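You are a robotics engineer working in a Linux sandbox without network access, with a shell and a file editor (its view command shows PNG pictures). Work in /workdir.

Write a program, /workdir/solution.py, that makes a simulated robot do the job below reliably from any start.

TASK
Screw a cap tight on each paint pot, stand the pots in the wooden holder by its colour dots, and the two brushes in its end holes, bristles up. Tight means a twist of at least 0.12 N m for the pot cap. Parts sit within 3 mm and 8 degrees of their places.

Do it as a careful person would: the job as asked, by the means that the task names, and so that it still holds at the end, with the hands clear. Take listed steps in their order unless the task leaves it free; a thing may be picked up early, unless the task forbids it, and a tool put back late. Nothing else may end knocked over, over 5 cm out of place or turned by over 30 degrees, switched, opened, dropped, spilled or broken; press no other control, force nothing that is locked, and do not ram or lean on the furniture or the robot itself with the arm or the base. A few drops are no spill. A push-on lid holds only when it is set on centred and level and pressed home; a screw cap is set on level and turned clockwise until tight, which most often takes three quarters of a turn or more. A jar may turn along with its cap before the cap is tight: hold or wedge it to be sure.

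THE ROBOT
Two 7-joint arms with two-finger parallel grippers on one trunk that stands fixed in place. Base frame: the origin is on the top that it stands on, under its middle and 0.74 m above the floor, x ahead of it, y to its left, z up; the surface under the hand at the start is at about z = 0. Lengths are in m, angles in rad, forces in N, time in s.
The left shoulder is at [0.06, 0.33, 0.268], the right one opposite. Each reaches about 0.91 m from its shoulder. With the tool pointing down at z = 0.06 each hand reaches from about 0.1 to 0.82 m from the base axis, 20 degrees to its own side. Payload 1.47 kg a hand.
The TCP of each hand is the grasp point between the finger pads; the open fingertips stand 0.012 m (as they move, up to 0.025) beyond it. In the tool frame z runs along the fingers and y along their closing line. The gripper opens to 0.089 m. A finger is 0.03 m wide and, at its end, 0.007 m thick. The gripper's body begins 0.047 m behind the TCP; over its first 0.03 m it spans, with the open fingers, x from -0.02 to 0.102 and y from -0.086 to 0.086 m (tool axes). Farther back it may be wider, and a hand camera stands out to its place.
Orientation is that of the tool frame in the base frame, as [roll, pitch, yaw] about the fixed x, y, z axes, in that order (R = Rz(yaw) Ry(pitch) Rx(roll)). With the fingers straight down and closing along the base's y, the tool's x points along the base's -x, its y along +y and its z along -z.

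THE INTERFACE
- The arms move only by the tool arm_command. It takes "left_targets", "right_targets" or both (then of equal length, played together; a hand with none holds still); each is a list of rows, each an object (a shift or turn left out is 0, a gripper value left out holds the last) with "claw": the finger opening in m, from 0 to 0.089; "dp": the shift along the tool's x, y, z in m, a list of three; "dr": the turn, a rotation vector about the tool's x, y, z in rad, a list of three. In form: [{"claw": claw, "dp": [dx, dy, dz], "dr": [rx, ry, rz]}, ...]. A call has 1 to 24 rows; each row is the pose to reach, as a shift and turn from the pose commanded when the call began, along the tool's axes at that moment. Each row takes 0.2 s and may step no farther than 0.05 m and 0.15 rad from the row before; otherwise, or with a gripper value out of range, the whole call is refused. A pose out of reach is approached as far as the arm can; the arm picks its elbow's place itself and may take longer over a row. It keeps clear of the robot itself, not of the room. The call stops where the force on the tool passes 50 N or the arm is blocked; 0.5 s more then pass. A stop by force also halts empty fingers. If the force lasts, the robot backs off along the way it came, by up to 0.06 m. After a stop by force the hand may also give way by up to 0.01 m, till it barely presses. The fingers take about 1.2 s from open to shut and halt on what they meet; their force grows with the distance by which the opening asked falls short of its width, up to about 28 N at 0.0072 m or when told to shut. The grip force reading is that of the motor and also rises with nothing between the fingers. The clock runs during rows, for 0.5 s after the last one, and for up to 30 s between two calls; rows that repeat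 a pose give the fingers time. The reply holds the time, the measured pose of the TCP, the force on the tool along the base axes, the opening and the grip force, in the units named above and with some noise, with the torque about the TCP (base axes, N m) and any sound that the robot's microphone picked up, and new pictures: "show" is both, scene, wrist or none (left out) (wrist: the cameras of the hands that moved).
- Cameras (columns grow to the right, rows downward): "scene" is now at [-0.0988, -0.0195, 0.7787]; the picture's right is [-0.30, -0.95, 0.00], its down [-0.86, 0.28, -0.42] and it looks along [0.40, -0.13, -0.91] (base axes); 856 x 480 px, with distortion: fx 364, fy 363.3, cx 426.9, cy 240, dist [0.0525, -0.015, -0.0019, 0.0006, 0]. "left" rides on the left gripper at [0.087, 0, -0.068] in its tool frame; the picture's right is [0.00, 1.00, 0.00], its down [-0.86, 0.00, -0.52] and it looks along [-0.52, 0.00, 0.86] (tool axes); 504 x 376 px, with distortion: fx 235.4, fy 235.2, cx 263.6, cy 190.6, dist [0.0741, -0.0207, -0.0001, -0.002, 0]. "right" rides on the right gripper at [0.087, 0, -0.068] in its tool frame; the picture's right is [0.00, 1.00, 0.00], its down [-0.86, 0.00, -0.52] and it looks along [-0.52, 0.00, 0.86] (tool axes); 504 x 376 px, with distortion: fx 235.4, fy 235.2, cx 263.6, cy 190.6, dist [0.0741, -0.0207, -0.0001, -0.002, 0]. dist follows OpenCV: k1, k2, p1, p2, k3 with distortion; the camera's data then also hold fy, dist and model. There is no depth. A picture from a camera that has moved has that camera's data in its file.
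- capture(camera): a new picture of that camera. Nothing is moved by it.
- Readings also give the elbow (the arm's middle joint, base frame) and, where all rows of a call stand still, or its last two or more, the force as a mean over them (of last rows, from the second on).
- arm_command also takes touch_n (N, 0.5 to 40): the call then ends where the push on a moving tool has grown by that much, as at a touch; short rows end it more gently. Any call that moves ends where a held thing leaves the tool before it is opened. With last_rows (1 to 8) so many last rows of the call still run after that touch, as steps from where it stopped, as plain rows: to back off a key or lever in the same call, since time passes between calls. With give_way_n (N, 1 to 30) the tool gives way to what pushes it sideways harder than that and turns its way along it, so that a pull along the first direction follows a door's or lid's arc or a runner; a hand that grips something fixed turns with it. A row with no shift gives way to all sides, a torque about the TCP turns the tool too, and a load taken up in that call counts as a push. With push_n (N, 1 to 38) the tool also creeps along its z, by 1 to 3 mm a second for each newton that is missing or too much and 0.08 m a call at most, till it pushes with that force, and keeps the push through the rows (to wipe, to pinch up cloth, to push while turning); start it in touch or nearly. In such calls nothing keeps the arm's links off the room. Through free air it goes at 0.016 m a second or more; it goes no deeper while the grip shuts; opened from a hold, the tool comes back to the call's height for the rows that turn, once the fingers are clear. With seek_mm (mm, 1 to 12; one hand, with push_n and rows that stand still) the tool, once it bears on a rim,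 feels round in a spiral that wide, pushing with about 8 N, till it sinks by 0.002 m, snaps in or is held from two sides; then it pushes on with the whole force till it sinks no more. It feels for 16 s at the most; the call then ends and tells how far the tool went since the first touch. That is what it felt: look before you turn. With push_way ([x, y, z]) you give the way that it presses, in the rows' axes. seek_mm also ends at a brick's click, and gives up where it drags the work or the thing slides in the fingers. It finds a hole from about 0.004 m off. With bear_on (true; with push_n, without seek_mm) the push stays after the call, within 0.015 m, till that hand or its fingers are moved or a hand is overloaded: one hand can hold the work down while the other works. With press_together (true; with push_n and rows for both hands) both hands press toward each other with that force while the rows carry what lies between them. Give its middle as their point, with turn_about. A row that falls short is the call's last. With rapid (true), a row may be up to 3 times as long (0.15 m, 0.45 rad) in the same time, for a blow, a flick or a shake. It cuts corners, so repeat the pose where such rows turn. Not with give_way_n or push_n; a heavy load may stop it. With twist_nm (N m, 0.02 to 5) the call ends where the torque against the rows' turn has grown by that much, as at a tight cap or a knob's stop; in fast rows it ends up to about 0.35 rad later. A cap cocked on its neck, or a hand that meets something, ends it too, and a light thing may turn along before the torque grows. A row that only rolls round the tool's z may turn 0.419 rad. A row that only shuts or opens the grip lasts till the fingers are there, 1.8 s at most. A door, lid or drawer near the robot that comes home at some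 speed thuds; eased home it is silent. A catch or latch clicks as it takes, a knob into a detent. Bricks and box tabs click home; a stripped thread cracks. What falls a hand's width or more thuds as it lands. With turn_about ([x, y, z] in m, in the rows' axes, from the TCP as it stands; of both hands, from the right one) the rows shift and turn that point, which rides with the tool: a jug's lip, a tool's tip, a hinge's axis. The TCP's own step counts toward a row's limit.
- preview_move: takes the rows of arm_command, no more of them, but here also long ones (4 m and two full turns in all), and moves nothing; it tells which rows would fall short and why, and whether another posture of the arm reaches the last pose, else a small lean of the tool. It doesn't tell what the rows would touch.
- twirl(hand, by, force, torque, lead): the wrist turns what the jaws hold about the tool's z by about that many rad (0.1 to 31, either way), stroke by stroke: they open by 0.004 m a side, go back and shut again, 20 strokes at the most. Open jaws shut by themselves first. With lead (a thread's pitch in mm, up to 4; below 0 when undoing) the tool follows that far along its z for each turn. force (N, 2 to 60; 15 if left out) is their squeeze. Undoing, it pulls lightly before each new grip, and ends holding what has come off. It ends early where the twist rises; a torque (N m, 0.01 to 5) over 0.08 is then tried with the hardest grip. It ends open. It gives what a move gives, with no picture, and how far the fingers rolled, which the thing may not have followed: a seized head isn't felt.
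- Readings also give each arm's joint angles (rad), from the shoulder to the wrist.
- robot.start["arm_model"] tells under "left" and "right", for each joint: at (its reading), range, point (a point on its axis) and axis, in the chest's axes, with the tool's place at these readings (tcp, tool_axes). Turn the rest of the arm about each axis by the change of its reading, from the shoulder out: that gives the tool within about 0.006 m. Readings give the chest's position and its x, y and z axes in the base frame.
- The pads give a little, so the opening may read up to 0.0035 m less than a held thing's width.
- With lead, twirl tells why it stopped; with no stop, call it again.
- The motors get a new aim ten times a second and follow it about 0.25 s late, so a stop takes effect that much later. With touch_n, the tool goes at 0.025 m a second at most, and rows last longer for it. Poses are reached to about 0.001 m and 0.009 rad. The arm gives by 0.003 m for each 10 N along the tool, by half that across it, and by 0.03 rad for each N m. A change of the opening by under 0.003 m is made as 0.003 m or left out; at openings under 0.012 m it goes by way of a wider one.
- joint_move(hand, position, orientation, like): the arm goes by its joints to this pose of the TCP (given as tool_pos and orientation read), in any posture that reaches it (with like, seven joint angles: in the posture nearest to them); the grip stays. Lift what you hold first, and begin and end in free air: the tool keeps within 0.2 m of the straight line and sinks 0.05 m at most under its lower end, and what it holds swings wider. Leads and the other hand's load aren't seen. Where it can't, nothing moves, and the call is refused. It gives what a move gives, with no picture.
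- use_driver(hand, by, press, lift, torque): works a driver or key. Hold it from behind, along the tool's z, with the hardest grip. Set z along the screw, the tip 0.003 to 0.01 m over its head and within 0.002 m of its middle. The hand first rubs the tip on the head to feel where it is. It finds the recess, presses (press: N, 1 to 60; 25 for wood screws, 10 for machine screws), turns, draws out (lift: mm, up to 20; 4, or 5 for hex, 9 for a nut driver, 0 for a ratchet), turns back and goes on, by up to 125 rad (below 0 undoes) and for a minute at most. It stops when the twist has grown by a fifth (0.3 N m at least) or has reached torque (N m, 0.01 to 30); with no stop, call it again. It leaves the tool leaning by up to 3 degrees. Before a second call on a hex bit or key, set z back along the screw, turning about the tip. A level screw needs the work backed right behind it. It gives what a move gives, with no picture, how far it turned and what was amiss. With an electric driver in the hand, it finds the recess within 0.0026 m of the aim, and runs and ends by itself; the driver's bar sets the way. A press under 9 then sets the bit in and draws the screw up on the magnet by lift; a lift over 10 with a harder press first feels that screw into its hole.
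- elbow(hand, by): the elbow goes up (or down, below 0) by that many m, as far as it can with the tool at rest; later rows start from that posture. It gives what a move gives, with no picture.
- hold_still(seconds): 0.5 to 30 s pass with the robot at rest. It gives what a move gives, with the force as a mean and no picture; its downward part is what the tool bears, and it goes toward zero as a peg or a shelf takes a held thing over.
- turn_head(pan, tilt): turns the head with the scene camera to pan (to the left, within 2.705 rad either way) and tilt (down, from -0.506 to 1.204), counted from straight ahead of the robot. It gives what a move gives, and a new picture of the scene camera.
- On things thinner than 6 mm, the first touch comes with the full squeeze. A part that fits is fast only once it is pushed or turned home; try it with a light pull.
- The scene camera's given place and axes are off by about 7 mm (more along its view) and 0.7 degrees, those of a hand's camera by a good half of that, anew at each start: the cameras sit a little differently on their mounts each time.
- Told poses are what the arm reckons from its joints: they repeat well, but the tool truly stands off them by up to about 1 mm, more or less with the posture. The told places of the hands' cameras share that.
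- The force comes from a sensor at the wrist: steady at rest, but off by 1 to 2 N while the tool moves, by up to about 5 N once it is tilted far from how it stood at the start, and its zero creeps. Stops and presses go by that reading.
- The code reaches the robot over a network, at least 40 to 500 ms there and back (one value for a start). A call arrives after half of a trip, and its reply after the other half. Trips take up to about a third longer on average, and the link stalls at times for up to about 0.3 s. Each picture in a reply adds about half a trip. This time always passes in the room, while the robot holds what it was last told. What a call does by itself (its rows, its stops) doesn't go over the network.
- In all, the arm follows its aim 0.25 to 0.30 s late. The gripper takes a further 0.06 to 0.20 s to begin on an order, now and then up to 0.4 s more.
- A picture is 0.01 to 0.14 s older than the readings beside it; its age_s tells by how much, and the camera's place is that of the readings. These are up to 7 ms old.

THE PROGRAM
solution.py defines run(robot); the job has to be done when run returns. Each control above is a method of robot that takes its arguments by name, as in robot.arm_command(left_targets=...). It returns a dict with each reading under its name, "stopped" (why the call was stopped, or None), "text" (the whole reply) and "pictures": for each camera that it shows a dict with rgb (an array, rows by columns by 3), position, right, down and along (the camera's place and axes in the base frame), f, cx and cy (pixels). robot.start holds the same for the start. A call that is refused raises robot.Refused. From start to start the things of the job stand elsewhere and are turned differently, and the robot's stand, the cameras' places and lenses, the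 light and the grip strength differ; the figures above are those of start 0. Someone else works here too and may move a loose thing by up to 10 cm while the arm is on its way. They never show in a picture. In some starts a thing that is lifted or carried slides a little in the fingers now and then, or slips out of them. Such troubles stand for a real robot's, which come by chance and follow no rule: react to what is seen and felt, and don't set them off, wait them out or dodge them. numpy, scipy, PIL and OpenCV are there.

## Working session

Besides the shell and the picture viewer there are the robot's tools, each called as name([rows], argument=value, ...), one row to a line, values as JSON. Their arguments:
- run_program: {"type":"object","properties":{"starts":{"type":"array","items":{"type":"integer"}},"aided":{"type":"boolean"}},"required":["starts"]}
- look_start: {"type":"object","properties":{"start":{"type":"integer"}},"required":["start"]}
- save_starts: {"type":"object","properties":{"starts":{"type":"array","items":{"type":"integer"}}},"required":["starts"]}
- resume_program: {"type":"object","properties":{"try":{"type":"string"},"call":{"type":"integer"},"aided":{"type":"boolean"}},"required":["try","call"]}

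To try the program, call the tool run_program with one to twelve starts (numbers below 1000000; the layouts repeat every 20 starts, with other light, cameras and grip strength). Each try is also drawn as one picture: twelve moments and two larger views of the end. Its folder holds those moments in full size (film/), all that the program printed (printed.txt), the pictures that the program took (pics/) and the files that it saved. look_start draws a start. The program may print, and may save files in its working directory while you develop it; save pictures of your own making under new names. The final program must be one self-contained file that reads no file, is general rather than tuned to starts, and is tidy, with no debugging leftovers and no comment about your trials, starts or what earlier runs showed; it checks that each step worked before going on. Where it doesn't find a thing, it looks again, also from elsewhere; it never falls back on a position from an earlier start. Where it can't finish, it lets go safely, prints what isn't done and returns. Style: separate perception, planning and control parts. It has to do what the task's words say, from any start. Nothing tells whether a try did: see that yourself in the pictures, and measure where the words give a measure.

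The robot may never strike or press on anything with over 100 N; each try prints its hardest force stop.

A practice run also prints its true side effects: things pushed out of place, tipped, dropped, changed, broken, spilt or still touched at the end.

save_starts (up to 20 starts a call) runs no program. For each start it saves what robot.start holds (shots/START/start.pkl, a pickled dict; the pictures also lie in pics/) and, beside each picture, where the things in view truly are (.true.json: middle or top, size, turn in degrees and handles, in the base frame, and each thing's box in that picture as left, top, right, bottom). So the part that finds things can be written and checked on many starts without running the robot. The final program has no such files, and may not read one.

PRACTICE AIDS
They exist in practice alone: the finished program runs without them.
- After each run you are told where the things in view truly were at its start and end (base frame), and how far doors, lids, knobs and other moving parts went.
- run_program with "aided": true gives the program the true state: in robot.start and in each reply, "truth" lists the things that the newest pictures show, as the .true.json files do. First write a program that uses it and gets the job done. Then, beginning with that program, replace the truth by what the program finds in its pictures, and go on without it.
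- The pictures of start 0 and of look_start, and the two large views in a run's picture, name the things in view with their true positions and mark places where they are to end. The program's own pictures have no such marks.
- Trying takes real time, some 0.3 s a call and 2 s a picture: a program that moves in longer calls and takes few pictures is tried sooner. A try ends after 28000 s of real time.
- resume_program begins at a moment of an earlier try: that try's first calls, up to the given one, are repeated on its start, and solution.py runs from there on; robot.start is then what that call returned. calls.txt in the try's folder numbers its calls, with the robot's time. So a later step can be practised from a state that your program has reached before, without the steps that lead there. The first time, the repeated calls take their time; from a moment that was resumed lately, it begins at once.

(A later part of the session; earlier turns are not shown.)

```bash
cd /workdir && cat src/c_shape.py src/d_holder.py
```

```text
class Shape:
    """A turned part, about the z axis through its middle.

    The profile lists its rings from the foot to the top as (radius, height, colour of the band
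    that leads up to the ring); a band without a colour is not used to recognise the part.
    `marked` are the heights of those rings that show as a line on its face; the fingers take it
    between the heights `held`.
    """

    def __init__(self, profile, marked, held):
        rings = np.array([(0.0, 0.0)] + [ring[:2] for ring in profile])
        self.radius, self.length = rings.max(0)
        self.marked = np.isin(rings[:, 1], marked)
        self.rings = rings - [0.0, self.length / 2]
        self.normals = unit(np.diff(rings, axis=0))[:, ::-1] * [1, -1]
        self.colours = [colour for _, _, colour in profile]
        self.skin = self._skin()
        self.held = np.array(held) - self.length / 2
        self.width = 2 * self.radius
        self.hull = np.concatenate([radius * spokes(24) + height * UP for radius, height in self.rings[1:-1]])

    def _skin(self):
        """For each colour: points spread over its bands, and their normals scaled by the area they stand for."""
        skin = {}
        for low, high, normal, colour in zip(self.rings, self.rings[1:], self.normals, self.colours):
            slant = norm(high - low)
            rows = math.ceil(slant / 0.009)
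            for radius, height in low + (np.arange(rows)[:, None] + 0.5) / rows * (high - low) if colour else ():
                out = spokes(max(5, round(radius / 0.0013)))
                area = math.tau * radius * slant / rows / len(out)
                skin.setdefault(colour, []).append(
                    np.c_[radius * out + height * UP, area * (normal[0] * out + normal[1] * UP)])
        return {colour: np.hsplit(np.concatenate(parts), 2) for colour, parts in skin.items()}

    def reach_down(self, axis):
        """How far its lowest point lies under its middle."""
        level = math.sqrt(max(0.0, 1 - axis[2] ** 2))
        return float(np.max(self.rings[:, 0] * level - self.rings[:, 1] * axis[2]))

    def outline(self, eye):
        """Its contour and the lines on its face as seen from a point."""
        parts = []
        for index, (radius, height) in enumerate(self.rings[1:-1], 1):
            out = spokes(max(16, round(radius / 0.0004)))
            points = radius * out + height * UP
            outward, upward = np.sum((eye - points) * out, -1), eye[2] - height
            (r0, h0), (r1, h1) = self.normals[index - 1:index + 1]
            lower, upper = self.colours[index - 1:index + 1]
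            below, above = r0 * outward + h0 * upward > 0, r1 * outward + h1 * upward > 0
            convex = r0 * h1 - h0 * r1 > 0
            for keep, inward, step in (
                    (convex & below & ~above, h0 * out - r0 * UP, colour_step("mat", lower)),
                    (convex & above & ~below, r1 * UP - h1 * out, colour_step("mat", upper)),
                    (self.marked[index] & above & below, r1 * UP - h1 * out, colour_step(lower, upper))):
                if keep.any():
                    parts.append(Outline(points, out[:, [1, 0, 2]] * [-1, 1, 0], inward, 0 * out + step).only(keep))
        for low, high, normal, colour in zip(self.rings, self.rings[1:], self.normals, self.colours):
            count = min(round(norm(high - low) / 0.002), 20)
            cos = (low[0] - normal[1] * (eye[2] - low[1]) / max(normal[0], 1e-9)) / max(norm(eye[:2]), 1e-9)
            for side in (1, -1) if count > 1 and abs(cos) < 0.95 else ():
                out = heading(azimuth_of(eye) + side * math.acos(cos))
                ends = low[0] * out + low[1] * UP, high[0] * out + high[1] * UP
                parts.append(segment(*ends, count, -out, colour_step("mat", colour)))
        outline = Outline.join(parts)
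        steps = np.arange(0.001, min(self.length, 0.05), 0.002)[:, None, None]
        way = outline.points + steps * unit(eye - outline.points)
        hull = np.interp(way[..., 2], self.rings[1:-1, 1], self.rings[1:-1, 0], left=0.0, right=0.0)
        return outline.only(~np.any(np.hypot(way[..., 0], way[..., 1]) < hull - 0.0003, axis=0))

    def match(self, view, centres, axes):
        """For each of many poses: how well the picture's colours agree, and the share of the part in sight."""
        agreed, seen, facing = np.zeros((3, len(centres)))
        for colour, (points, normals) in self.skin.items():
            points = centres[:, None] + points @ axes.transpose(0, 2, 1)
            area = np.sum((normals @ axes.transpose(0, 2, 1)) * unit(view.pos - centres)[:, None], -1).clip(0)
            shown = area * view.shows(points)
            agreed += np.sum(shown * view.like(colour, points), 1)
            seen += shown.sum(1)
            facing += area.sum(1)
        return agreed / np.maximum(seen, 0.5 * facing + 1e-12), seen / (facing + 1e-12)

    def agreement(self, views, poses):
        """The mean match of each pose over the better half of the pictures that would show it."""
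        match, seen = np.array([self.match(view, *stacked(poses)) for view in views]).transpose(1, 2, 0)
        count = np.maximum((np.sum(seen > 0.4, 1) + 1) // 2, 1)
        return np.cumsum(-np.sort(-match, 1), 1)[np.arange(len(poses)), count - 1] / count

    def best_of(self, views, poses):
        """The pose that the colours in all the pictures agree with best."""
        match, seen = np.array([self.match(view, *stacked(poses)) for view in views]).transpose(1, 2, 0)
        return poses[np.argmax(np.sum((match - 0.5) * seen ** 2, 1))]

    def lengthwise(self, views, pose):
        """The best pose along the same line, either way round."""
        shifts = np.arange(-0.55 * self.length, 0.55 * self.length, 0.002)
        return self.best_of(views, [Pose.along(pose.pos + shift * pose.z, way * pose.z)
                                    for way in (1, -1) for shift in shifts])

    def polished(self, views, pose, shift, tilt):
        """The best pose nearby, found in ever smaller steps."""
        steps = np.random.default_rng(0).normal(size=(5, 48, 2, 3)) * 0.65 ** np.arange(5)[:, None, None, None]
        for trials in steps:
            pose = self.best_of(views, [pose] + [pose.shifted(shift * a).turned(tilt * b) for a, b in trials])
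        return pose

    def fit(self, views, guess, shift, tilt, axes=np.eye(3), reaches=(6, 4, 2.5, 1.5)):
        """The pose near a guess at which the outline fits, and its Fit.

        The guess is thought to be off by `shift` along and by `tilt` about the given axes.
        """
        def pose_at(values):
            return guess.turned(axes @ values[3:]).shifted(axes @ values[:3])

        def staging(values):
            pose = pose_at(values)
            return [(view, pose) for view in views]

        spread = np.r_[np.broadcast_to(shift, 3), np.broadcast_to(tilt, 3)] + 1e-6
        fit = fit_outline(self.outline, staging, np.zeros(6), spread, reaches)
        return pose_at(fit.values), fit


class Stage(IntEnum):
    """Where a pot's cap is: off, resting on the neck, or in one of three even steps down its thread."""
    OPEN, CAPPED, STARTED, NEARLY_DOWN, SCREWED = range(5)


def pot_shape(paint, stage):
    body = [(0.0141, 0.0, paint), (0.0159, 0.0017, paint), (0.0159, 0.0188, paint), (0.0159, 0.0266, "black"),
            (0.0159, 0.029, paint), (0.0138, 0.0322, paint)]
    if stage == Stage.OPEN:
        top = [(0.0138, 0.0438, "white"), (0.0122, 0.04385, "white"), (0.0, 0.0439, paint)]
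        return Shape(body + top, marked=(0.0188, 0.0266, 0.0322, 0.04385), held=(0.015, 0.029))
    rim = np.interp(stage, (Stage.CAPPED, Stage.SCREWED), (0.0372, 0.0333))
    top = [(0.0138, rim, None), (0.017, rim, None), (0.017, rim + 0.0129, "cap"), (0.0, rim + 0.013, "cap")]
    return Shape(body + top, marked=(0.0188, 0.0266, rim + 0.0129), held=(rim, rim + 0.013))


POTS = {(paint, stage): pot_shape(paint, stage) for paint in PAINTS for stage in Stage}
CAP = Shape([(0.017, 0.0, "cap"), (0.017, 0.0129, "cap"), (0.0, 0.013, "cap")], marked=(0.0129,), held=(0.0, 0.013))
BRUSH = Shape([(0.0035, 0.0, "green"), (0.0061, 0.0036, "green"), (0.0061, 0.1002, "green"), (0.0054, 0.1003, None),
               (0.0054, 0.1187, None), (0.0059, 0.1284, "bristle"), (0.0041, 0.1384, "bristle"),
               (0.0017, 0.1417, "bristle"), (0.0, 0.1418, None)], marked=(0.1002, 0.1187), held=(0.046, 0.082))


def level_grid(x_range, y_range, z, cell):
    return np.stack(np.broadcast_arrays(np.arange(*x_range, cell)[:, None], np.arange(*y_range, cell), z), -1)


def seen_colour(views, colour, points):
    """How much each point looks like a colour, as a mean over the pictures that show it."""
    shown = np.array([view.shows(points) for view in views])
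    return np.sum(shown * [view.like(colour, points) for view in views], 0) / np.maximum(shown.sum(0), 1)


def find_rectangle(image, grid, size, yaws, border):
    """The pose of the rectangle that has the most of an image just inside its edge and the least just outside."""
    cell = grid[1, 0, 0] - grid[0, 0, 0]
    reach = cell * math.ceil((norm(size) / 2 + border) / cell)
    offsets = level_grid((-reach, reach + cell / 2), (-reach, reach + cell / 2), 0.0, cell)
    found = []
    for yaw in yaws:
        outside = np.max(np.abs(offsets @ turn(yaw * UP))[..., :2] - size / 2, -1)
        kernel = np.select([outside > border, outside > 0, outside > -border], [0.0, -1.0, 1.0], 0.2)
        score = cv2.filter2D(image.astype(np.float32), -1, kernel, borderType=cv2.BORDER_CONSTANT)
        found.append((score.max(), level_pose(*grid.reshape(-1, 3)[score.argmax()], yaw)))
    return max(found, key=lambda item: item[0])[1]


class Fixture:
    """Something that lies level at a known height."""
    pose: Pose

    def outline(self, eye):
        raise NotImplementedError

    def moved(self, values):
        return self.pose.turned(values[2] * UP).shifted(at_height(values, 0.0))

    def refit(self, views, shift):
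        """Corrects the pose, which may be off by `shift`; returns the support in the pictures."""
        return self._fit(views, self.outline, (shift, shift, 6 * shift))

    def centre_on(self, view, spot):
        """Shifts the pose so that it is most exact round a spot, given in its own frame."""
        def nearby(eye):
            outline = self.outline(eye)
            return outline.only(np.hypot(*(outline.points - spot).T[:2]) < 0.04)

        self._fit([view], nearby, (0.002, 0.002, 1e-6))

    def _fit(self, views, outline, spread):
        fit = fit_outline(outline, lambda values: [(view, self.moved(values)) for view in views], np.zeros(3), spread)
        self.pose = self.moved(fit.values)
        return fit.support


@dataclass(eq=False)
class Mat(Fixture):
    """The cutting mat; its frame lies in the middle of its top. The leaflet stands on its far part."""
    pose: Pose
    leaflet_foot: float = 0.0

    @classmethod
    def find(cls, views):
        grid = level_grid((0.0, 1.0), (-0.7, 0.7), MAT_TOP, 0.005)
        mat = cls(find_rectangle(seen_colour(views, "mat", grid), grid, MAT_SIZE, np.radians(range(-30, 31, 2)), 0.02))
        if mat.refit(views, 0.006) < 0.3:
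            return None
        strips = level_grid((-MAT_SIZE[0] / 2, MAT_SIZE[0] / 2), (-0.17, 0.17), 0.0, 0.002)
        bare = seen_colour(views, "mat", mat.pose.place(strips)).mean(1) > 0.35
        mat.leaflet_foot = float(np.max(strips[bare, 0, 0], initial=0.0))
        return mat

    def outline(self, eye):
        parts, half = [], at_height(MAT_SIZE / 2, 0.0)
        for out, across in ((-X, Y), (Y, X), (-Y, X)):
            middle = out * half - MAT_TOP * UP * (eye @ out > np.abs(out) @ half)
            parts.append(segment(middle - across * half, middle + across * half, 60, -out, (-1.0, -0.6, -0.55)))
        return Outline.join(parts)

    @property
    def solid(self):
        return Solid(self.pose.shifted(-MAT_TOP * UP), (*MAT_SIZE / 2, MAT_TOP))

    @property
    def leaflet(self):
        face = self.pose @ Pose(self.leaflet_foot * X, turn(LEAFLET_LEAN * Y))
        half = np.array([0.1, LEAFLET_WIDTH / 2, (LEAFLET_TOP - MAT_TOP) / math.cos(LEAFLET_LEAN) / 2])
        return Solid(Pose(face.place(half * [1, 0, 1]), face.axes), tuple(half))


@dataclass(eq=False)
class Holder(Fixture):
    """The wooden holder; its frame lies in the middle of its top."""
    pose: Pose
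    paints: list = field(default_factory=list)      # the colour of each socket's dot

    @classmethod
    def find(cls, views, mat, paints=None):
        """Looks for the holder on the mat, and reads the order of its dots unless that is known."""
        views = [view.among([mat.leaflet]) for view in views]
        grid = level_grid((0.0, 0.8), (-0.6, 0.6), HOLDER_TOP, 0.003)
        image = (seen_colour(views, "wood", grid) - 0.5 * seen_colour(views, "mat", grid)) * (mat.solid.distance(grid) < 0.1)
        pose = find_rectangle(image, grid, HOLDER_SIZE[:2], np.radians(range(-90, 90, 2)), 0.012)
        trials = []
        for holder in (cls(pose), cls(pose.turned(math.pi * UP))):
            support = holder.refit(views, 0.004)
            dots = holder.pose.place(DOTS[:, None] + 0.003 * spokes(8))
            likeness = np.array([seen_colour(views, paint, dots).mean(1) for paint in PAINTS]).T
            order = [list(PAINTS).index(paint) for paint in paints] if paints else linear_sum_assignment(-likeness)[1]
            holder.paints = [list(PAINTS)[index] for index in order]
            trials.append((support * likeness[range(len(DOTS)), order].mean(), holder))
        merit, holder = max(trials, key=lambda trial: trial[0])
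        return holder if merit > 0.05 else None

    def outline(self, eye):
        darker, to_wood = (-1, -1, -1), (1.0, 0.6, 0.2)
        parts = [circle(c, 0.0168, 36, darker) for c in SOCKETS] + [circle(c, 0.0065, 24, darker) for c in END_HOLES]
        parts += [circle(c, 0.008, 20, np.array(PAINTS[paint]) - WOOD_RGB) for c, paint in zip(DOTS, self.paints)]
        depth, width = HOLDER_SIZE[:2] / 2
        for side in (1, -1):
            parts.append(segment(side * depth * X + width * Y, side * depth * X - width * Y, 60, -side * X, to_wood))
            parts.append(segment(side * width * Y + depth * X, side * width * Y - depth * X, 14, -side * Y, to_wood))
        return Outline.join(parts)

    @property
    def solid(self):
        return Solid(self.pose.shifted(-HOLDER_SIZE[2] / 2 * UP), tuple(HOLDER_SIZE / 2))


def hand_camera_mount(views, mat, rough):
    """How a hand's camera sits on its mount, from pictures of the holder from several sides; None if they disagree."""
    def fit_from(holder):
        return fit_outline(holder.outline,
                           lambda values: [(view.remounted(values[:6]), holder.moved(values[6:])) for view in views],
                           np.zeros(9), [0.005] * 3 + [0.008] * 3 + [0.01, 0.01, 0.02], (14, 12, 10, 7, 5, 3, 2, 1.5))

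    guesses = itertools.chain([rough], (Holder.find([view], mat, rough.paints) for view in views))
    return next((fit.values[:6] for fit in map(fit_from, filter(None, guesses)) if fit.support > 0.75), None)


def scene_camera_mount(view, fixtures, shift):
    """How the scene camera sits on its mount, from things whose places are known and that it sees about `shift` off."""
    def outline(eye):
        return Outline.join([item.outline(item.pose.local(eye)).placed(item.pose) for item in fixtures])

    start = np.r_[view.told_axes @ -shift, np.zeros(3)]
    return fit_outline(outline, lambda values: [(view.remounted(values), level_pose(0, 0, 0))],
                       start, [0.01] * 3 + [0.015] * 3).values
```

```bash
cd /workdir && cat src/e_world.py src/f_chain.py
```

```text
@dataclass(eq=False)
class Thing:
    """A cap, a brush, or a pot, which goes by the name of its paint."""
    name: str
    pose: Pose = None
    stage: Stage = None

    def __str__(self):
        return f"{self.name} pot" if self.name in PAINTS else self.name

    @property
    def shape(self):
        return POTS[self.name, self.stage] if self.name in PAINTS else CAP if self.name == "cap" else BRUSH

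    @property
    def foot(self):
        return self.pose.pos - self.shape.length / 2 * self.pose.z

    @property
    def solid(self):
        return Solid(self.pose, (self.shape.radius, self.shape.radius, self.shape.length / 2), cylinder=True)

    def restage(self, stage):
        foot, self.stage = self.foot, stage
        self.pose = self.pose.shifted(foot - self.foot)


@dataclass
class Seat:
    """A place for a thing: where its foot goes, in the frame of the host, how far under a rim that is, and its axis."""
    host: object
    foot: np.ndarray
    depth: float = 0.0
    axis: tuple = (0.0, 0.0, 1.0)

    @staticmethod
    def in_holder(holder, hole):
        return Seat(holder, hole - HOLE_DEPTH * UP, HOLE_DEPTH)

    @staticmethod
    def on_pot(pot):
        return Seat(pot, (pot.shape.length / 2 - NECK_DEPTH) * UP, NECK_DEPTH)

    def pose_for(self, shape):
        axis = np.array(self.axis)
        return Pose.along(self.host.pose.place(self.foot) + shape.length / 2 * axis, axis)

    def holds(self, thing):
        """A pot that is sunk in a socket has no play, so an offset to the side is mostly an error of measurement."""
        sideways = 1.0 if thing.shape is BRUSH else 0.6
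        offset = (thing.pose.pos - self.pose_for(thing.shape).pos) * [sideways, sideways, 1.0]
        return norm(offset) < 0.003 and thing.pose.tilt < math.radians(7)


def paint_share(views, pot):
    """How much a pot's body looks like its own paint, as a share of the paint that it looks most like."""
    points, normals = pot.shape.skin[pot.name]
    points, normals = pot.pose.place(points), normals @ pot.pose.axes.T
    areas = [np.sum(normals * unit(view.pos - points), 1).clip(0) * view.shows(points) for view in views]
    seen = {paint: sum(area @ view.like(paint, points) for view, area in zip(views, areas)) for paint in PAINTS}
    return seen[pot.name] / (max(seen.values()) + 1e-12)


def colour_spots(view, colour, grid):
    """The points of a level grid round which the picture shows the most of a colour, best first."""
    image = cv2.GaussianBlur(view.like(colour, grid) * view.shows(grid).astype(np.float32), (0, 0), 1.5)
    peaks = (image == cv2.dilate(image, np.ones((9, 9)))) & (image > 0.4)
    return grid[peaks][np.argsort(-image[peaks])][:12]


def likely_pose(views, view, shape, spot):
    """The way of standing or lying near a spot in one picture that the colours agree with best; None if none."""
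    steps = np.arange(-0.015, 0.016, 0.003)
    standing = [level_pose(x, y, 0.0) for x, y in itertools.product(steps, steps)]
    lying = [Pose.along(along * way + across * np.cross(UP, way), way)
             for way in spokes(48 if shape is BRUSH else 16) for across in (-0.004, 0.0, 0.004)
             for along in np.arange(-0.4 * shape.length, 0.4 * shape.length, 0.006)]
    guesses = []
    for poses, bonus in ((standing, 0.05), (lying, 0.0)):
        lowest = shape.reach_down(poses[0].z)
        centres, axes = stacked(poses)
        centres += view.slide(spot, MAT_TOP + lowest + 0.004)
        match = shape.match(view, centres, axes)[0]
        if match.max() > 0.45:
            best = match.argmax()
            heights = lowest + np.arange(0.0, 0.06, 0.003)
            poses = [Pose(centre, axes[best]) for centre in view.slide(centres[best], heights)]
            guesses += zip(shape.agreement(views, poses) + bonus - 0.5 * heights, poses)
    return max(guesses, key=lambda guess: guess[0])[1] if guesses else None


class World:
    """What is known about the kit."""

    def __init__(self):
        self.mat = self.holder = None
        self.things = []
        self.rests = []          # the blocks on which the brushes lay

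    def named(self, name):
        return [thing for thing in self.things if thing.name == name]

    def missing(self):
        capped = sum(bool(thing.stage) for thing in self.things)
        return len(self.things) + capped < 2 * len(PAINTS) + len(END_HOLES)

    def solids(self, without=()):
        """Everything that stands on the mat and the table."""
        return [item.solid for item in (self.holder, *self.things) if item not in without] + [self.mat.leaflet]

    def ground_gap(self, points):
        return np.minimum(points[..., 2], self.mat.solid.distance(points))

    def floor_under(self, point):
        if self.holder.solid.distance(at_height(point, MAT_TOP)) < 1e-4:
            holes = self.holder.pose.place(np.r_[SOCKETS, END_HOLES])
            return HOLDER_TOP - HOLE_DEPTH * any(apart(point, hole) < 0.004 for hole in holes)
        return MAT_TOP * (self.mat.solid.distance(at_height(point, 0.0)) < 0)

    def seated(self):
        """The things that stand in the holder."""
        seats = [Seat.in_holder(self.holder, hole) for hole in np.r_[SOCKETS, END_HOLES]]
        return [thing for thing in self.things if any(seat.holds(thing) for seat in seats)]

    def in_the_way(self, thing, seat):
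        """The other things that take up the room which a thing needs on a seat."""
        there = Thing(thing.name, seat.pose_for(thing.shape), thing.stage)
        return [other for other in self.things if other not in (thing, seat.host) and any(
            a.solid.distance(b.pose.place(b.shape.hull)).min() < 0.001 for a, b in ((there, other), (other, there)))]

    def shift_holder(self, pose):
        """Takes a new pose for the holder; what stands in it goes along."""
        for thing in self.seated():
            thing.pose = pose @ self.holder.pose.inverse() @ thing.pose
        self.holder.pose = pose

    def take_stock(self, views):
        """Finds all pots, brushes and loose caps anew.

        A pot in the holder hides its paint, so it is known by the socket that it was stood in.
        """
        seated, self.things = [thing for thing in self.seated() if thing.stage], []
        for pot in seated:
            merit, pot.pose = self._judge([view.among(self.solids()) for view in views], pot.shape, pot.pose)
            if merit > 0.45:
                self.things.append(pot)
        for paint in PAINTS:
            if not self.named(paint):
                kinds = [Thing(paint, stage=stage) for stage in (Stage.OPEN, Stage.CAPPED, Stage.SCREWED)]
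                self._find(views, kinds, paint, 1, SOCKETS)
        for hole in END_HOLES:
            self._find_brush_in(views, Seat.in_holder(self.holder, hole))
        self._find(views, [Thing("brush")], "green", len(END_HOLES))
        self._find(views, [Thing("cap")], "cap", len(PAINTS) - sum(bool(thing.stage) for thing in self.things))
        self.rests = self.rests or [
            Solid(level_pose(*at_height(brush.foot + along * brush.pose.z, 0.013), azimuth_of(brush.pose.z)),
                  (0.004, 0.014, 0.013))
            for brush in self.named("brush") if abs(brush.pose.pos[2] - REST_HEIGHT) < 0.005 for along in (0.013, 0.096)]

    def _find_brush_in(self, views, seat):
        """Adds the brush that stands or leans in an end hole, if there is one."""
        views, upright = [view.among(self.solids()) for view in views], seat.pose_for(BRUSH)
        leaning = [upright.turned(0.14 * axis, self.holder.pose.place(seat.foot)) for axis in spokes(12)]
        pose, fit = BRUSH.fit(views, BRUSH.best_of(views, [upright, *leaning]), 0.001, 0.03)
        if math.sqrt(fit.support * BRUSH.agreement(views, [pose])[0]) > 0.42:
            self.things.append(Thing("brush", pose))

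    def _find(self, views, kinds, colour, count, holes=()):
        """Adds things, each of one of these kinds, in or out of their holes, until there are `count` of them."""
        if len(self.named(kinds[0].name)) >= count:
            return
        views = [view.among(self.solids()) for view in views]
        grid = self.mat.pose.place(level_grid((-0.45, MAT_SIZE[0] / 2), (-0.45, 0.45), 0.013, 0.003))
        found = []

        def consider(guesses):
            trials = [(*self._judge(views, kind.shape, pose), kind) for kind, pose in guesses if pose]
            if trials:
                merit, pose, kind = max(trials, key=lambda trial: trial[0])
                thing = Thing(kind.name, pose, kind.stage)
                shows_paint = thing.name in PAINTS and not self._doubt(thing)
                found.append((merit * (paint_share(views, thing) ** 2 if shows_paint else 1.0), thing))

        for view in views:
            for spot in colour_spots(view, colour, grid):
                if not any(merit > 0.6 and thing.solid.distance(view.slide(spot, np.arange(0, 0.16, 0.004))).min() < 0.004
                           for merit, thing in found):
                    consider((kind, likely_pose(views, view, kind.shape, spot)) for kind in kinds)
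        for hole in holes:
            consider((kind, Seat.in_holder(self.holder, hole).pose_for(kind.shape)) for kind in kinds)
        for merit, thing in sorted(found, key=lambda item: self._doubt(item[1]) - item[0]):
            if merit > 0.45 and len(self.named(thing.name)) < count and all(
                    other.solid.distance(thing.pose.pos) > 0.004 for other in self.things):
                self.things.append(thing)

    def _doubt(self, thing):
        """A capped pot in a socket hides its paint; least doubt is had of one by a dot of its colour."""
        if not thing.stage or self.floor_under(thing.foot) != HOLDER_TOP - HOLE_DEPTH:
            return 0.0
        own_socket = self.holder.pose.place(SOCKETS[self.holder.paints.index(thing.name)])
        return 0.15 if apart(thing.foot, own_socket) < 0.01 else 0.35

    def _judge(self, views, shape, guess):
        """Fits a shape near a guess; returns how well it explains the pictures, and its pose."""
        showing = [view for view in views if shape.match(view, *stacked([guess]))[0][0] > 0.35]
        if not showing or shape.agreement(views, [guess])[0] < 0.45:
            return 0.0, guess
        if shape is BRUSH:
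            guess = shape.lengthwise(showing, shape.polished(showing, guess, 0.003, 0.06))
        rough = shape.polished(showing, guess, 0.002, 0.004 / shape.length)
        pose, support = self._settle(showing, shape, rough, guess.tilt)
        return math.sqrt(support * shape.agreement(views, [pose])[0]), pose

    def _settle(self, views, shape, rough, tilt):
        """The pose near a rough one at which a shape's outline fits, and its support; level poses are favoured."""
        floor = self.floor_under(rough.pos)
        level = []
        if shape is CAP or tilt < 0.3:
            standing = level_pose(*views[0].slide(rough.pos, floor + shape.length / 2))
            level.append(shape.fit(views, standing, (0.003, 0.003, 0.0), 0.0))
        for height in (floor + shape.radius, REST_HEIGHT) if shape is BRUSH else ():
            if abs(rough.z[2]) < 0.1 and abs(rough.pos[2] - height) < 0.0045:
                lying = Pose.along(views[0].slide(rough.pos, height), at_height(rough.z, 0.0))
                level.append(shape.fit(views, lying, (0.003, 0.003, 0.0), (0.0, 0.0, 0.1)))
        free = [shape.fit(views, rough, 0.003, 0.15, reaches=(4, 2.5, 1.5))]
        if shape is CAP and max(fit.support for _, fit in level + free) < 0.85:
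            free += [shape.fit(views, level_pose(*rough.pos).turned(0.45 * axis), 0.003, 0.2) for axis in spokes(5)]
        trials = [(odds * fit.support * (1.0 if shape is BRUSH or self._at_rest(shape, pose, views[0].screens) else 0.7), pose)
                  for odds, fits in ((1.0, level), (0.9, free)) for pose, fit in fits]
        support, pose = max(trials, key=lambda trial: trial[0])
        return Pose.along(pose.pos, pose.z * np.sign(pose.z[2])) if shape is CAP else pose, support

    def _at_rest(self, shape, pose, others):
        """Whether a thing could stay so: it is borne on all sides of its middle and sunk into nothing."""
        if pose.tilt < 1e-3 and self.floor_under(pose.pos) == HOLDER_TOP - HOLE_DEPTH:
            return True
        hull = pose.place(shape.hull)
        gap = np.min([self.ground_gap(hull)] + [solid.distance(hull) for solid in others], 0)
        borne = (hull[gap < 0.002] - pose.pos) @ spokes(12).T
        return bool(gap.min() > -0.003 and np.all(np.max(borne, 0, initial=-1.0) > -0.004))

    def track_holder(self, view, spot, screens):
        """Measures the holder anew in a close picture, most exactly round one spot of it."""
        view = view.among([*self.solids(without=[self.holder]), *screens])
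        seen = Holder(self.holder.pose, self.holder.paints)
        if seen.refit([view], 0.003) < 0.5:
            raise Setback("the holder is not where it was")
        if apart(seen.pose.place(spot), self.holder.pose.place(spot)) < 0.0025:
            seen.pose = self.holder.pose
        seen.centre_on(view, spot)
        self.shift_holder(seen.pose)

    def track(self, view, item, screens=()):
        """Measures a thing anew in a close picture, near where it was."""
        view = view.among([*self.solids(without=[item]), *screens])
        steps = np.arange(-0.012, 0.013, 0.002)
        shifts = np.array([(x, y, 0.0) for x, y in itertools.product(steps, steps)])
        match = item.shape.match(view, *stacked([item.pose.shifted(shift) for shift in shifts]))[0]
        likeliest = shifts[np.argmax(match - 8 * np.linalg.norm(shifts, axis=1))]
        stages = [stage for stage in Stage if stage >= item.stage] if item.stage else [item.stage]
        trials = []
        for stage, shift in itertools.product(stages, [0 * X] + [likeliest] * (norm(likeliest) > 0.0025)):
            seen = Thing(item.name, item.pose.shifted(shift), item.stage)
            seen.restage(stage)
            seen.pose, support = self._settle([view], seen.shape, seen.pose, seen.pose.tilt)
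            trials.append((close_merit(view, seen.shape, seen.pose, support), seen))
        merit, seen = max(trials, key=lambda trial: trial[0])
        if merit < 0.55:
            raise Setback(f"the {item} is not where it was")
        item.pose, item.stage = seen.pose, seen.stage


def close_merit(view, shape, pose, support):
    """How well a pose explains a close picture. Glare can wash the colours out, so the outline counts most."""
    return support * (0.8 + 0.2 * shape.agreement([view], [pose])[0])


def grip_in_view(view, shape, grip, measured):
    """The pose in the tool's frame of the thing between the fingers.

    Edges behind the thing can lead a fit astray, so a grip that has been `measured` is kept while it explains the
    picture about as well. One picture tells little about distance; that changes only if the thing has plainly slid.
    """
    def fitted(start, across, distance, tilt):
        sight = unit((view.tool.local(view.pos) - start.pos) * [1, 0, 1])
        axes = view.tool.axes @ np.c_[np.cross(Y, sight), Y, sight]
        aside = min(across, 0.0004)
        pose, fit = shape.fit([view], view.tool @ start, (across, aside, distance), (12 * aside, tilt, 12 * aside), axes)
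        found = view.tool.inverse() @ pose
        return close_merit(view, shape, pose, fit.support) - 0.4 * angle_between(found.z, grip.z), found

    kept, _ = fitted(grip, 0.0, 0.0, 0.0)
    merit, near = fitted(grip, 0.003, 0.0, 0.005 if shape is CAP else 0.03)
    trials = [(0.45, grip), (kept + 0.14 * measured, grip), (merit + 0.06, near)]
    if max(kept, merit) < 0.7 or norm(near.pos - grip.pos) > 0.0015:
        pivot, slides = grip.pos + shape.held.mean() * grip.z, np.arange(-0.012, 0.013, 0.002)
        for angle in np.arange(-0.48, 0.49, 0.06):
            grips = [grip.turned(angle * Y, pivot).shifted([x, 0.0, z]) for x, z in itertools.product(slides, slides)]
            match = shape.match(view, *stacked([view.tool @ other for other in grips]))[0]
            start = grips[np.argmax(match - 10 * np.hypot(*np.meshgrid(slides, slides)).ravel())]
            trials.append(fitted(start, 0.003, 0.003, 0.05))
    return max(trials, key=lambda trial: trial[0])[1]


# ======================================================================================
# Planning
# ======================================================================================

OUTWARD = {"left": 1, "right": -1}
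OTHER = {"left": "right", "right": "left"}
# The part of each joint's range that plans use, and the zone at its ends that they shun.
JOINT_LOW = np.array([-2.8, -1.3, -2.8, 0.9, -2.8, -0.6, -2.95])
JOINT_HIGH = np.array([2.8, 1.5, 2.8, 3.06, 2.8, 2.8, 2.95])
JOINT_SHUN = np.array([0.5, 0.4, 0.5, 0.4, 0.5, 0.8, 0.7])
WRIST_ROLL = 2.7            # how far the last joint may go in a stroke of screwing
VISE_OPENING = 0.06         # of the fingers round a pot that is held in the air
ARMS_APART = 0.02           # the robot itself keeps its arms about this much farther apart than the spheres below
SAFE_HEIGHT = 0.075         # whatever is this high clears any pot
JUMP_HEIGHT = 0.17          # moves by the joints begin and end at least this high
HEAD_POST = [Solid(level_pose(0, 0, 0.04), (0.057, 0.057, 0.045), cylinder=True),
             Solid(level_pose(-0.03, 0, 0.098), (0.11, 0.032, 0.018)),
             Solid(level_pose(0, 0, 0.45), (0.045, 0.045, 0.35), cylinder=True)]
WALL_BESIDE_MAT = 0.33      # on the right there is a wall, on the left a neighbour's low things
HAND_BODY = np.array([(0.0, y, -0.072, 0.03) for y in (-0.058, -0.03, 0.0, 0.03, 0.058)]
                     + [(0.05, 0.0, -0.08, 0.033), (0.085, 0.0, -0.078, 0.033)]
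                     + [(x, y, -0.083, 0.006) for x, y, _ in 0.05 * spokes(12)]
                     + [(0.0, 0.0, z, 0.055) for z in (-0.11, -0.15, -0.2, -0.25)])
FOREARM = np.array([(share, 0.06) for share in (0.0, 0.25, 0.5, 0.75, 1.0)])      # share of its length, radius
UPPER_ARM = np.array([(0.0, 0.035, 0.075), (0.2, 0.06, 0.05), (0.4, 0.06, 0.05)]         # share, offset inward, radius
                     + [(share, 0.0, 0.055) for share in (0.45, 0.7, 0.95)])
FINGERS_BULK = np.array([(0.0, y, z, 0.025) for y in (-0.035, 0.035) for z in (-0.03, 0.0)])


def hand_spheres(opening):
    """The hand as spheres (x, y, z, radius) in the tool's frame; the fingers are points."""
    fingers = [(x, side * (opening / 2 + out), fingertip(opening) - behind, 0.0)
               for side in (1, -1) for behind in (0.0, 0.012, 0.024, 0.04, 0.06)
               for out in (0.0, finger_thickness(behind)) for x in np.linspace(-1, 1, 5) * FINGER_HALF_WIDTH]
    return np.r_[fingers, HAND_BODY]


def load_spheres(shape, grip):
    heights = np.linspace(-0.5, 0.5, 2 + int(shape.length / 0.02)) * shape.length
    points = (heights[:, None, None] * UP + shape.radius * spokes(10)).reshape(-1, 3)
    return np.c_[grip.place(points), np.zeros(len(points))]


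class Chain:
    """The kinematics of one arm; all methods work on many postures at once."""

    def __init__(self, start, side):
        model = start["arm_model"][side]
        chest = Pose(np.array(start["chest position"]), np.array(start["chest axes"]).T)
        self.zero = np.array(model["at"])
        self.pivots = chest.place(np.array(model["point"]))
        self.spindles = unit(np.array(model["axis"]) @ chest.axes.T)
        self.tool = chest @ Pose(np.array(model["tcp"]), np.array(model["tool_axes"]).T)
        self.shoulder = self.pivots[0]
        self.inward = -OUTWARD[side]
        self.column = [Solid(level_pose(*at_height(self.shoulder + ahead * X, top / 2)), (radius, radius, top / 2), True)
                       for ahead, radius, top in ((0.007, 0.075, 0.1), (0.0, 0.06, 0.33))]

    def forward(self, joints):
        """The tool's positions and axes, and a point on and the direction of each joint's axis."""
        shift, spin = np.zeros((len(joints), 3)), np.tile(np.eye(3), (len(joints), 1, 1))
        pivots, spindles = [], []
        for pivot, spindle, angles in zip(self.pivots, self.spindles, (joints - self.zero).T):
            pivots.append(spin @ pivot + shift)
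            spindles.append(spin @ spindle)
            spin = spin @ Rotation.from_rotvec(np.outer(angles, spindle)).as_matrix()
            shift = pivots[-1] - spin @ pivot
        return spin @ self.tool.pos + shift, spin @ self.tool.axes, np.stack(pivots, 1), np.stack(spindles, 1)

    def poses(self, joints):
        return [Pose(*pose) for pose in zip(*self.forward(np.array(joints))[:2])]

    def solve(self, tools, seeds, free_elbow=False):
        """The joint angles near the seeds for these tool poses, and which of them were reached."""
        pos, axes = stacked(tools)
        joints = np.array(seeds, float)
        for _ in range(30):
            at, facing, pivots, spindles = self.forward(joints)
            miss = np.c_[pos - at, 0.15 * np.cross(facing, axes, axis=1).sum(2)]
            reached = (np.linalg.norm(miss, axis=1) < 1e-4) & (np.sum(facing * axes, (1, 2)) > 2)
            if reached.all():
                break
            rates = np.concatenate([np.cross(spindles, at[:, None] - pivots), 0.3 * spindles], 2)
            rates[:, 2] *= free_elbow
            step = (rates @ np.linalg.solve(rates.transpose(0, 2, 1) @ rates + 1e-4 * np.eye(6), miss[..., None]))[..., 0]
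            joints += step / np.maximum(np.abs(step).max(1, keepdims=True) / 0.4, 1)
        return joints, reached

    def posture(self, tools):
        """For each tool pose the easiest posture with the elbow up, and its strain (infinite if there is none)."""
        pos, axes = stacked(tools)
        wrist = pos - 0.25 * axes[:, :, 2] - self.shoulder
        trials = []
        for forearm_roll in (0.0, 1.7, -1.7) if np.min(-axes[:, 2, 2]) < 0.8 else (0.0,):
            seeds = np.tile([0.0, 0.0, 0.0, 2.3, forearm_roll, 1.0, 0.0], (len(tools), 1))
            seeds[:, 0] = self.spindles[0, 2] * np.arctan2(wrist[:, 1], wrist[:, 0])
            _, facing, _, spindles = self.forward(seeds)
            sine = np.einsum("nij,ni->n", np.cross(facing[:, :, :2], axes[:, :, :2], axis=1), spindles[:, 6])
            seeds[:, 6] = np.arctan2(sine, np.sum(facing[:, :, :2] * axes[:, :, :2], (1, 2)))
            joints, reached = self.solve(tools, seeds)
            joints = wrap(joints)
            trials.append((joints, np.where(reached, self.strain(joints), np.inf)))
        joints, strain = (np.array(part) for part in zip(*trials))
        best = strain.argmin(0), range(len(tools))
        return joints[best], strain[best]

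    @staticmethod
    def strain(joints):
        margin = np.minimum(joints - JOINT_LOW, JOINT_HIGH - joints)
        stretch = np.maximum(joints[..., 1], 0.0)
        strain = np.sum(ramp(margin, JOINT_SHUN, 0.0) ** 2, -1) + 0.05 * np.abs(joints[..., 4]) + 0.8 * stretch ** 2
        return np.where(margin.min(-1) > 0, strain, np.inf)

    def spheres(self, joints, on_tool):
        """Centres and radii of spheres that cover the hand, the forearm and, last, the upper arm."""
        pos, axes, pivots, spindles = self.forward(joints)
        shoulder, elbow, wrist = pivots[:, 1], pivots[:, 3], pivots[:, 5]
        links = ([wrist + share * (elbow - wrist) for share, _ in FOREARM]
                 + [shoulder + share * (pivots[:, 2] - shoulder) + offset * self.inward * spindles[:, 1]
                    for share, offset, _ in UPPER_ARM])
        centres = np.concatenate([pos[:, None] + on_tool[:, :3] @ axes.transpose(0, 2, 1), np.stack(links, 1)], 1)
        return centres, np.r_[on_tool[:, 3], FOREARM[:, -1], UPPER_ARM[:, -1]]
```

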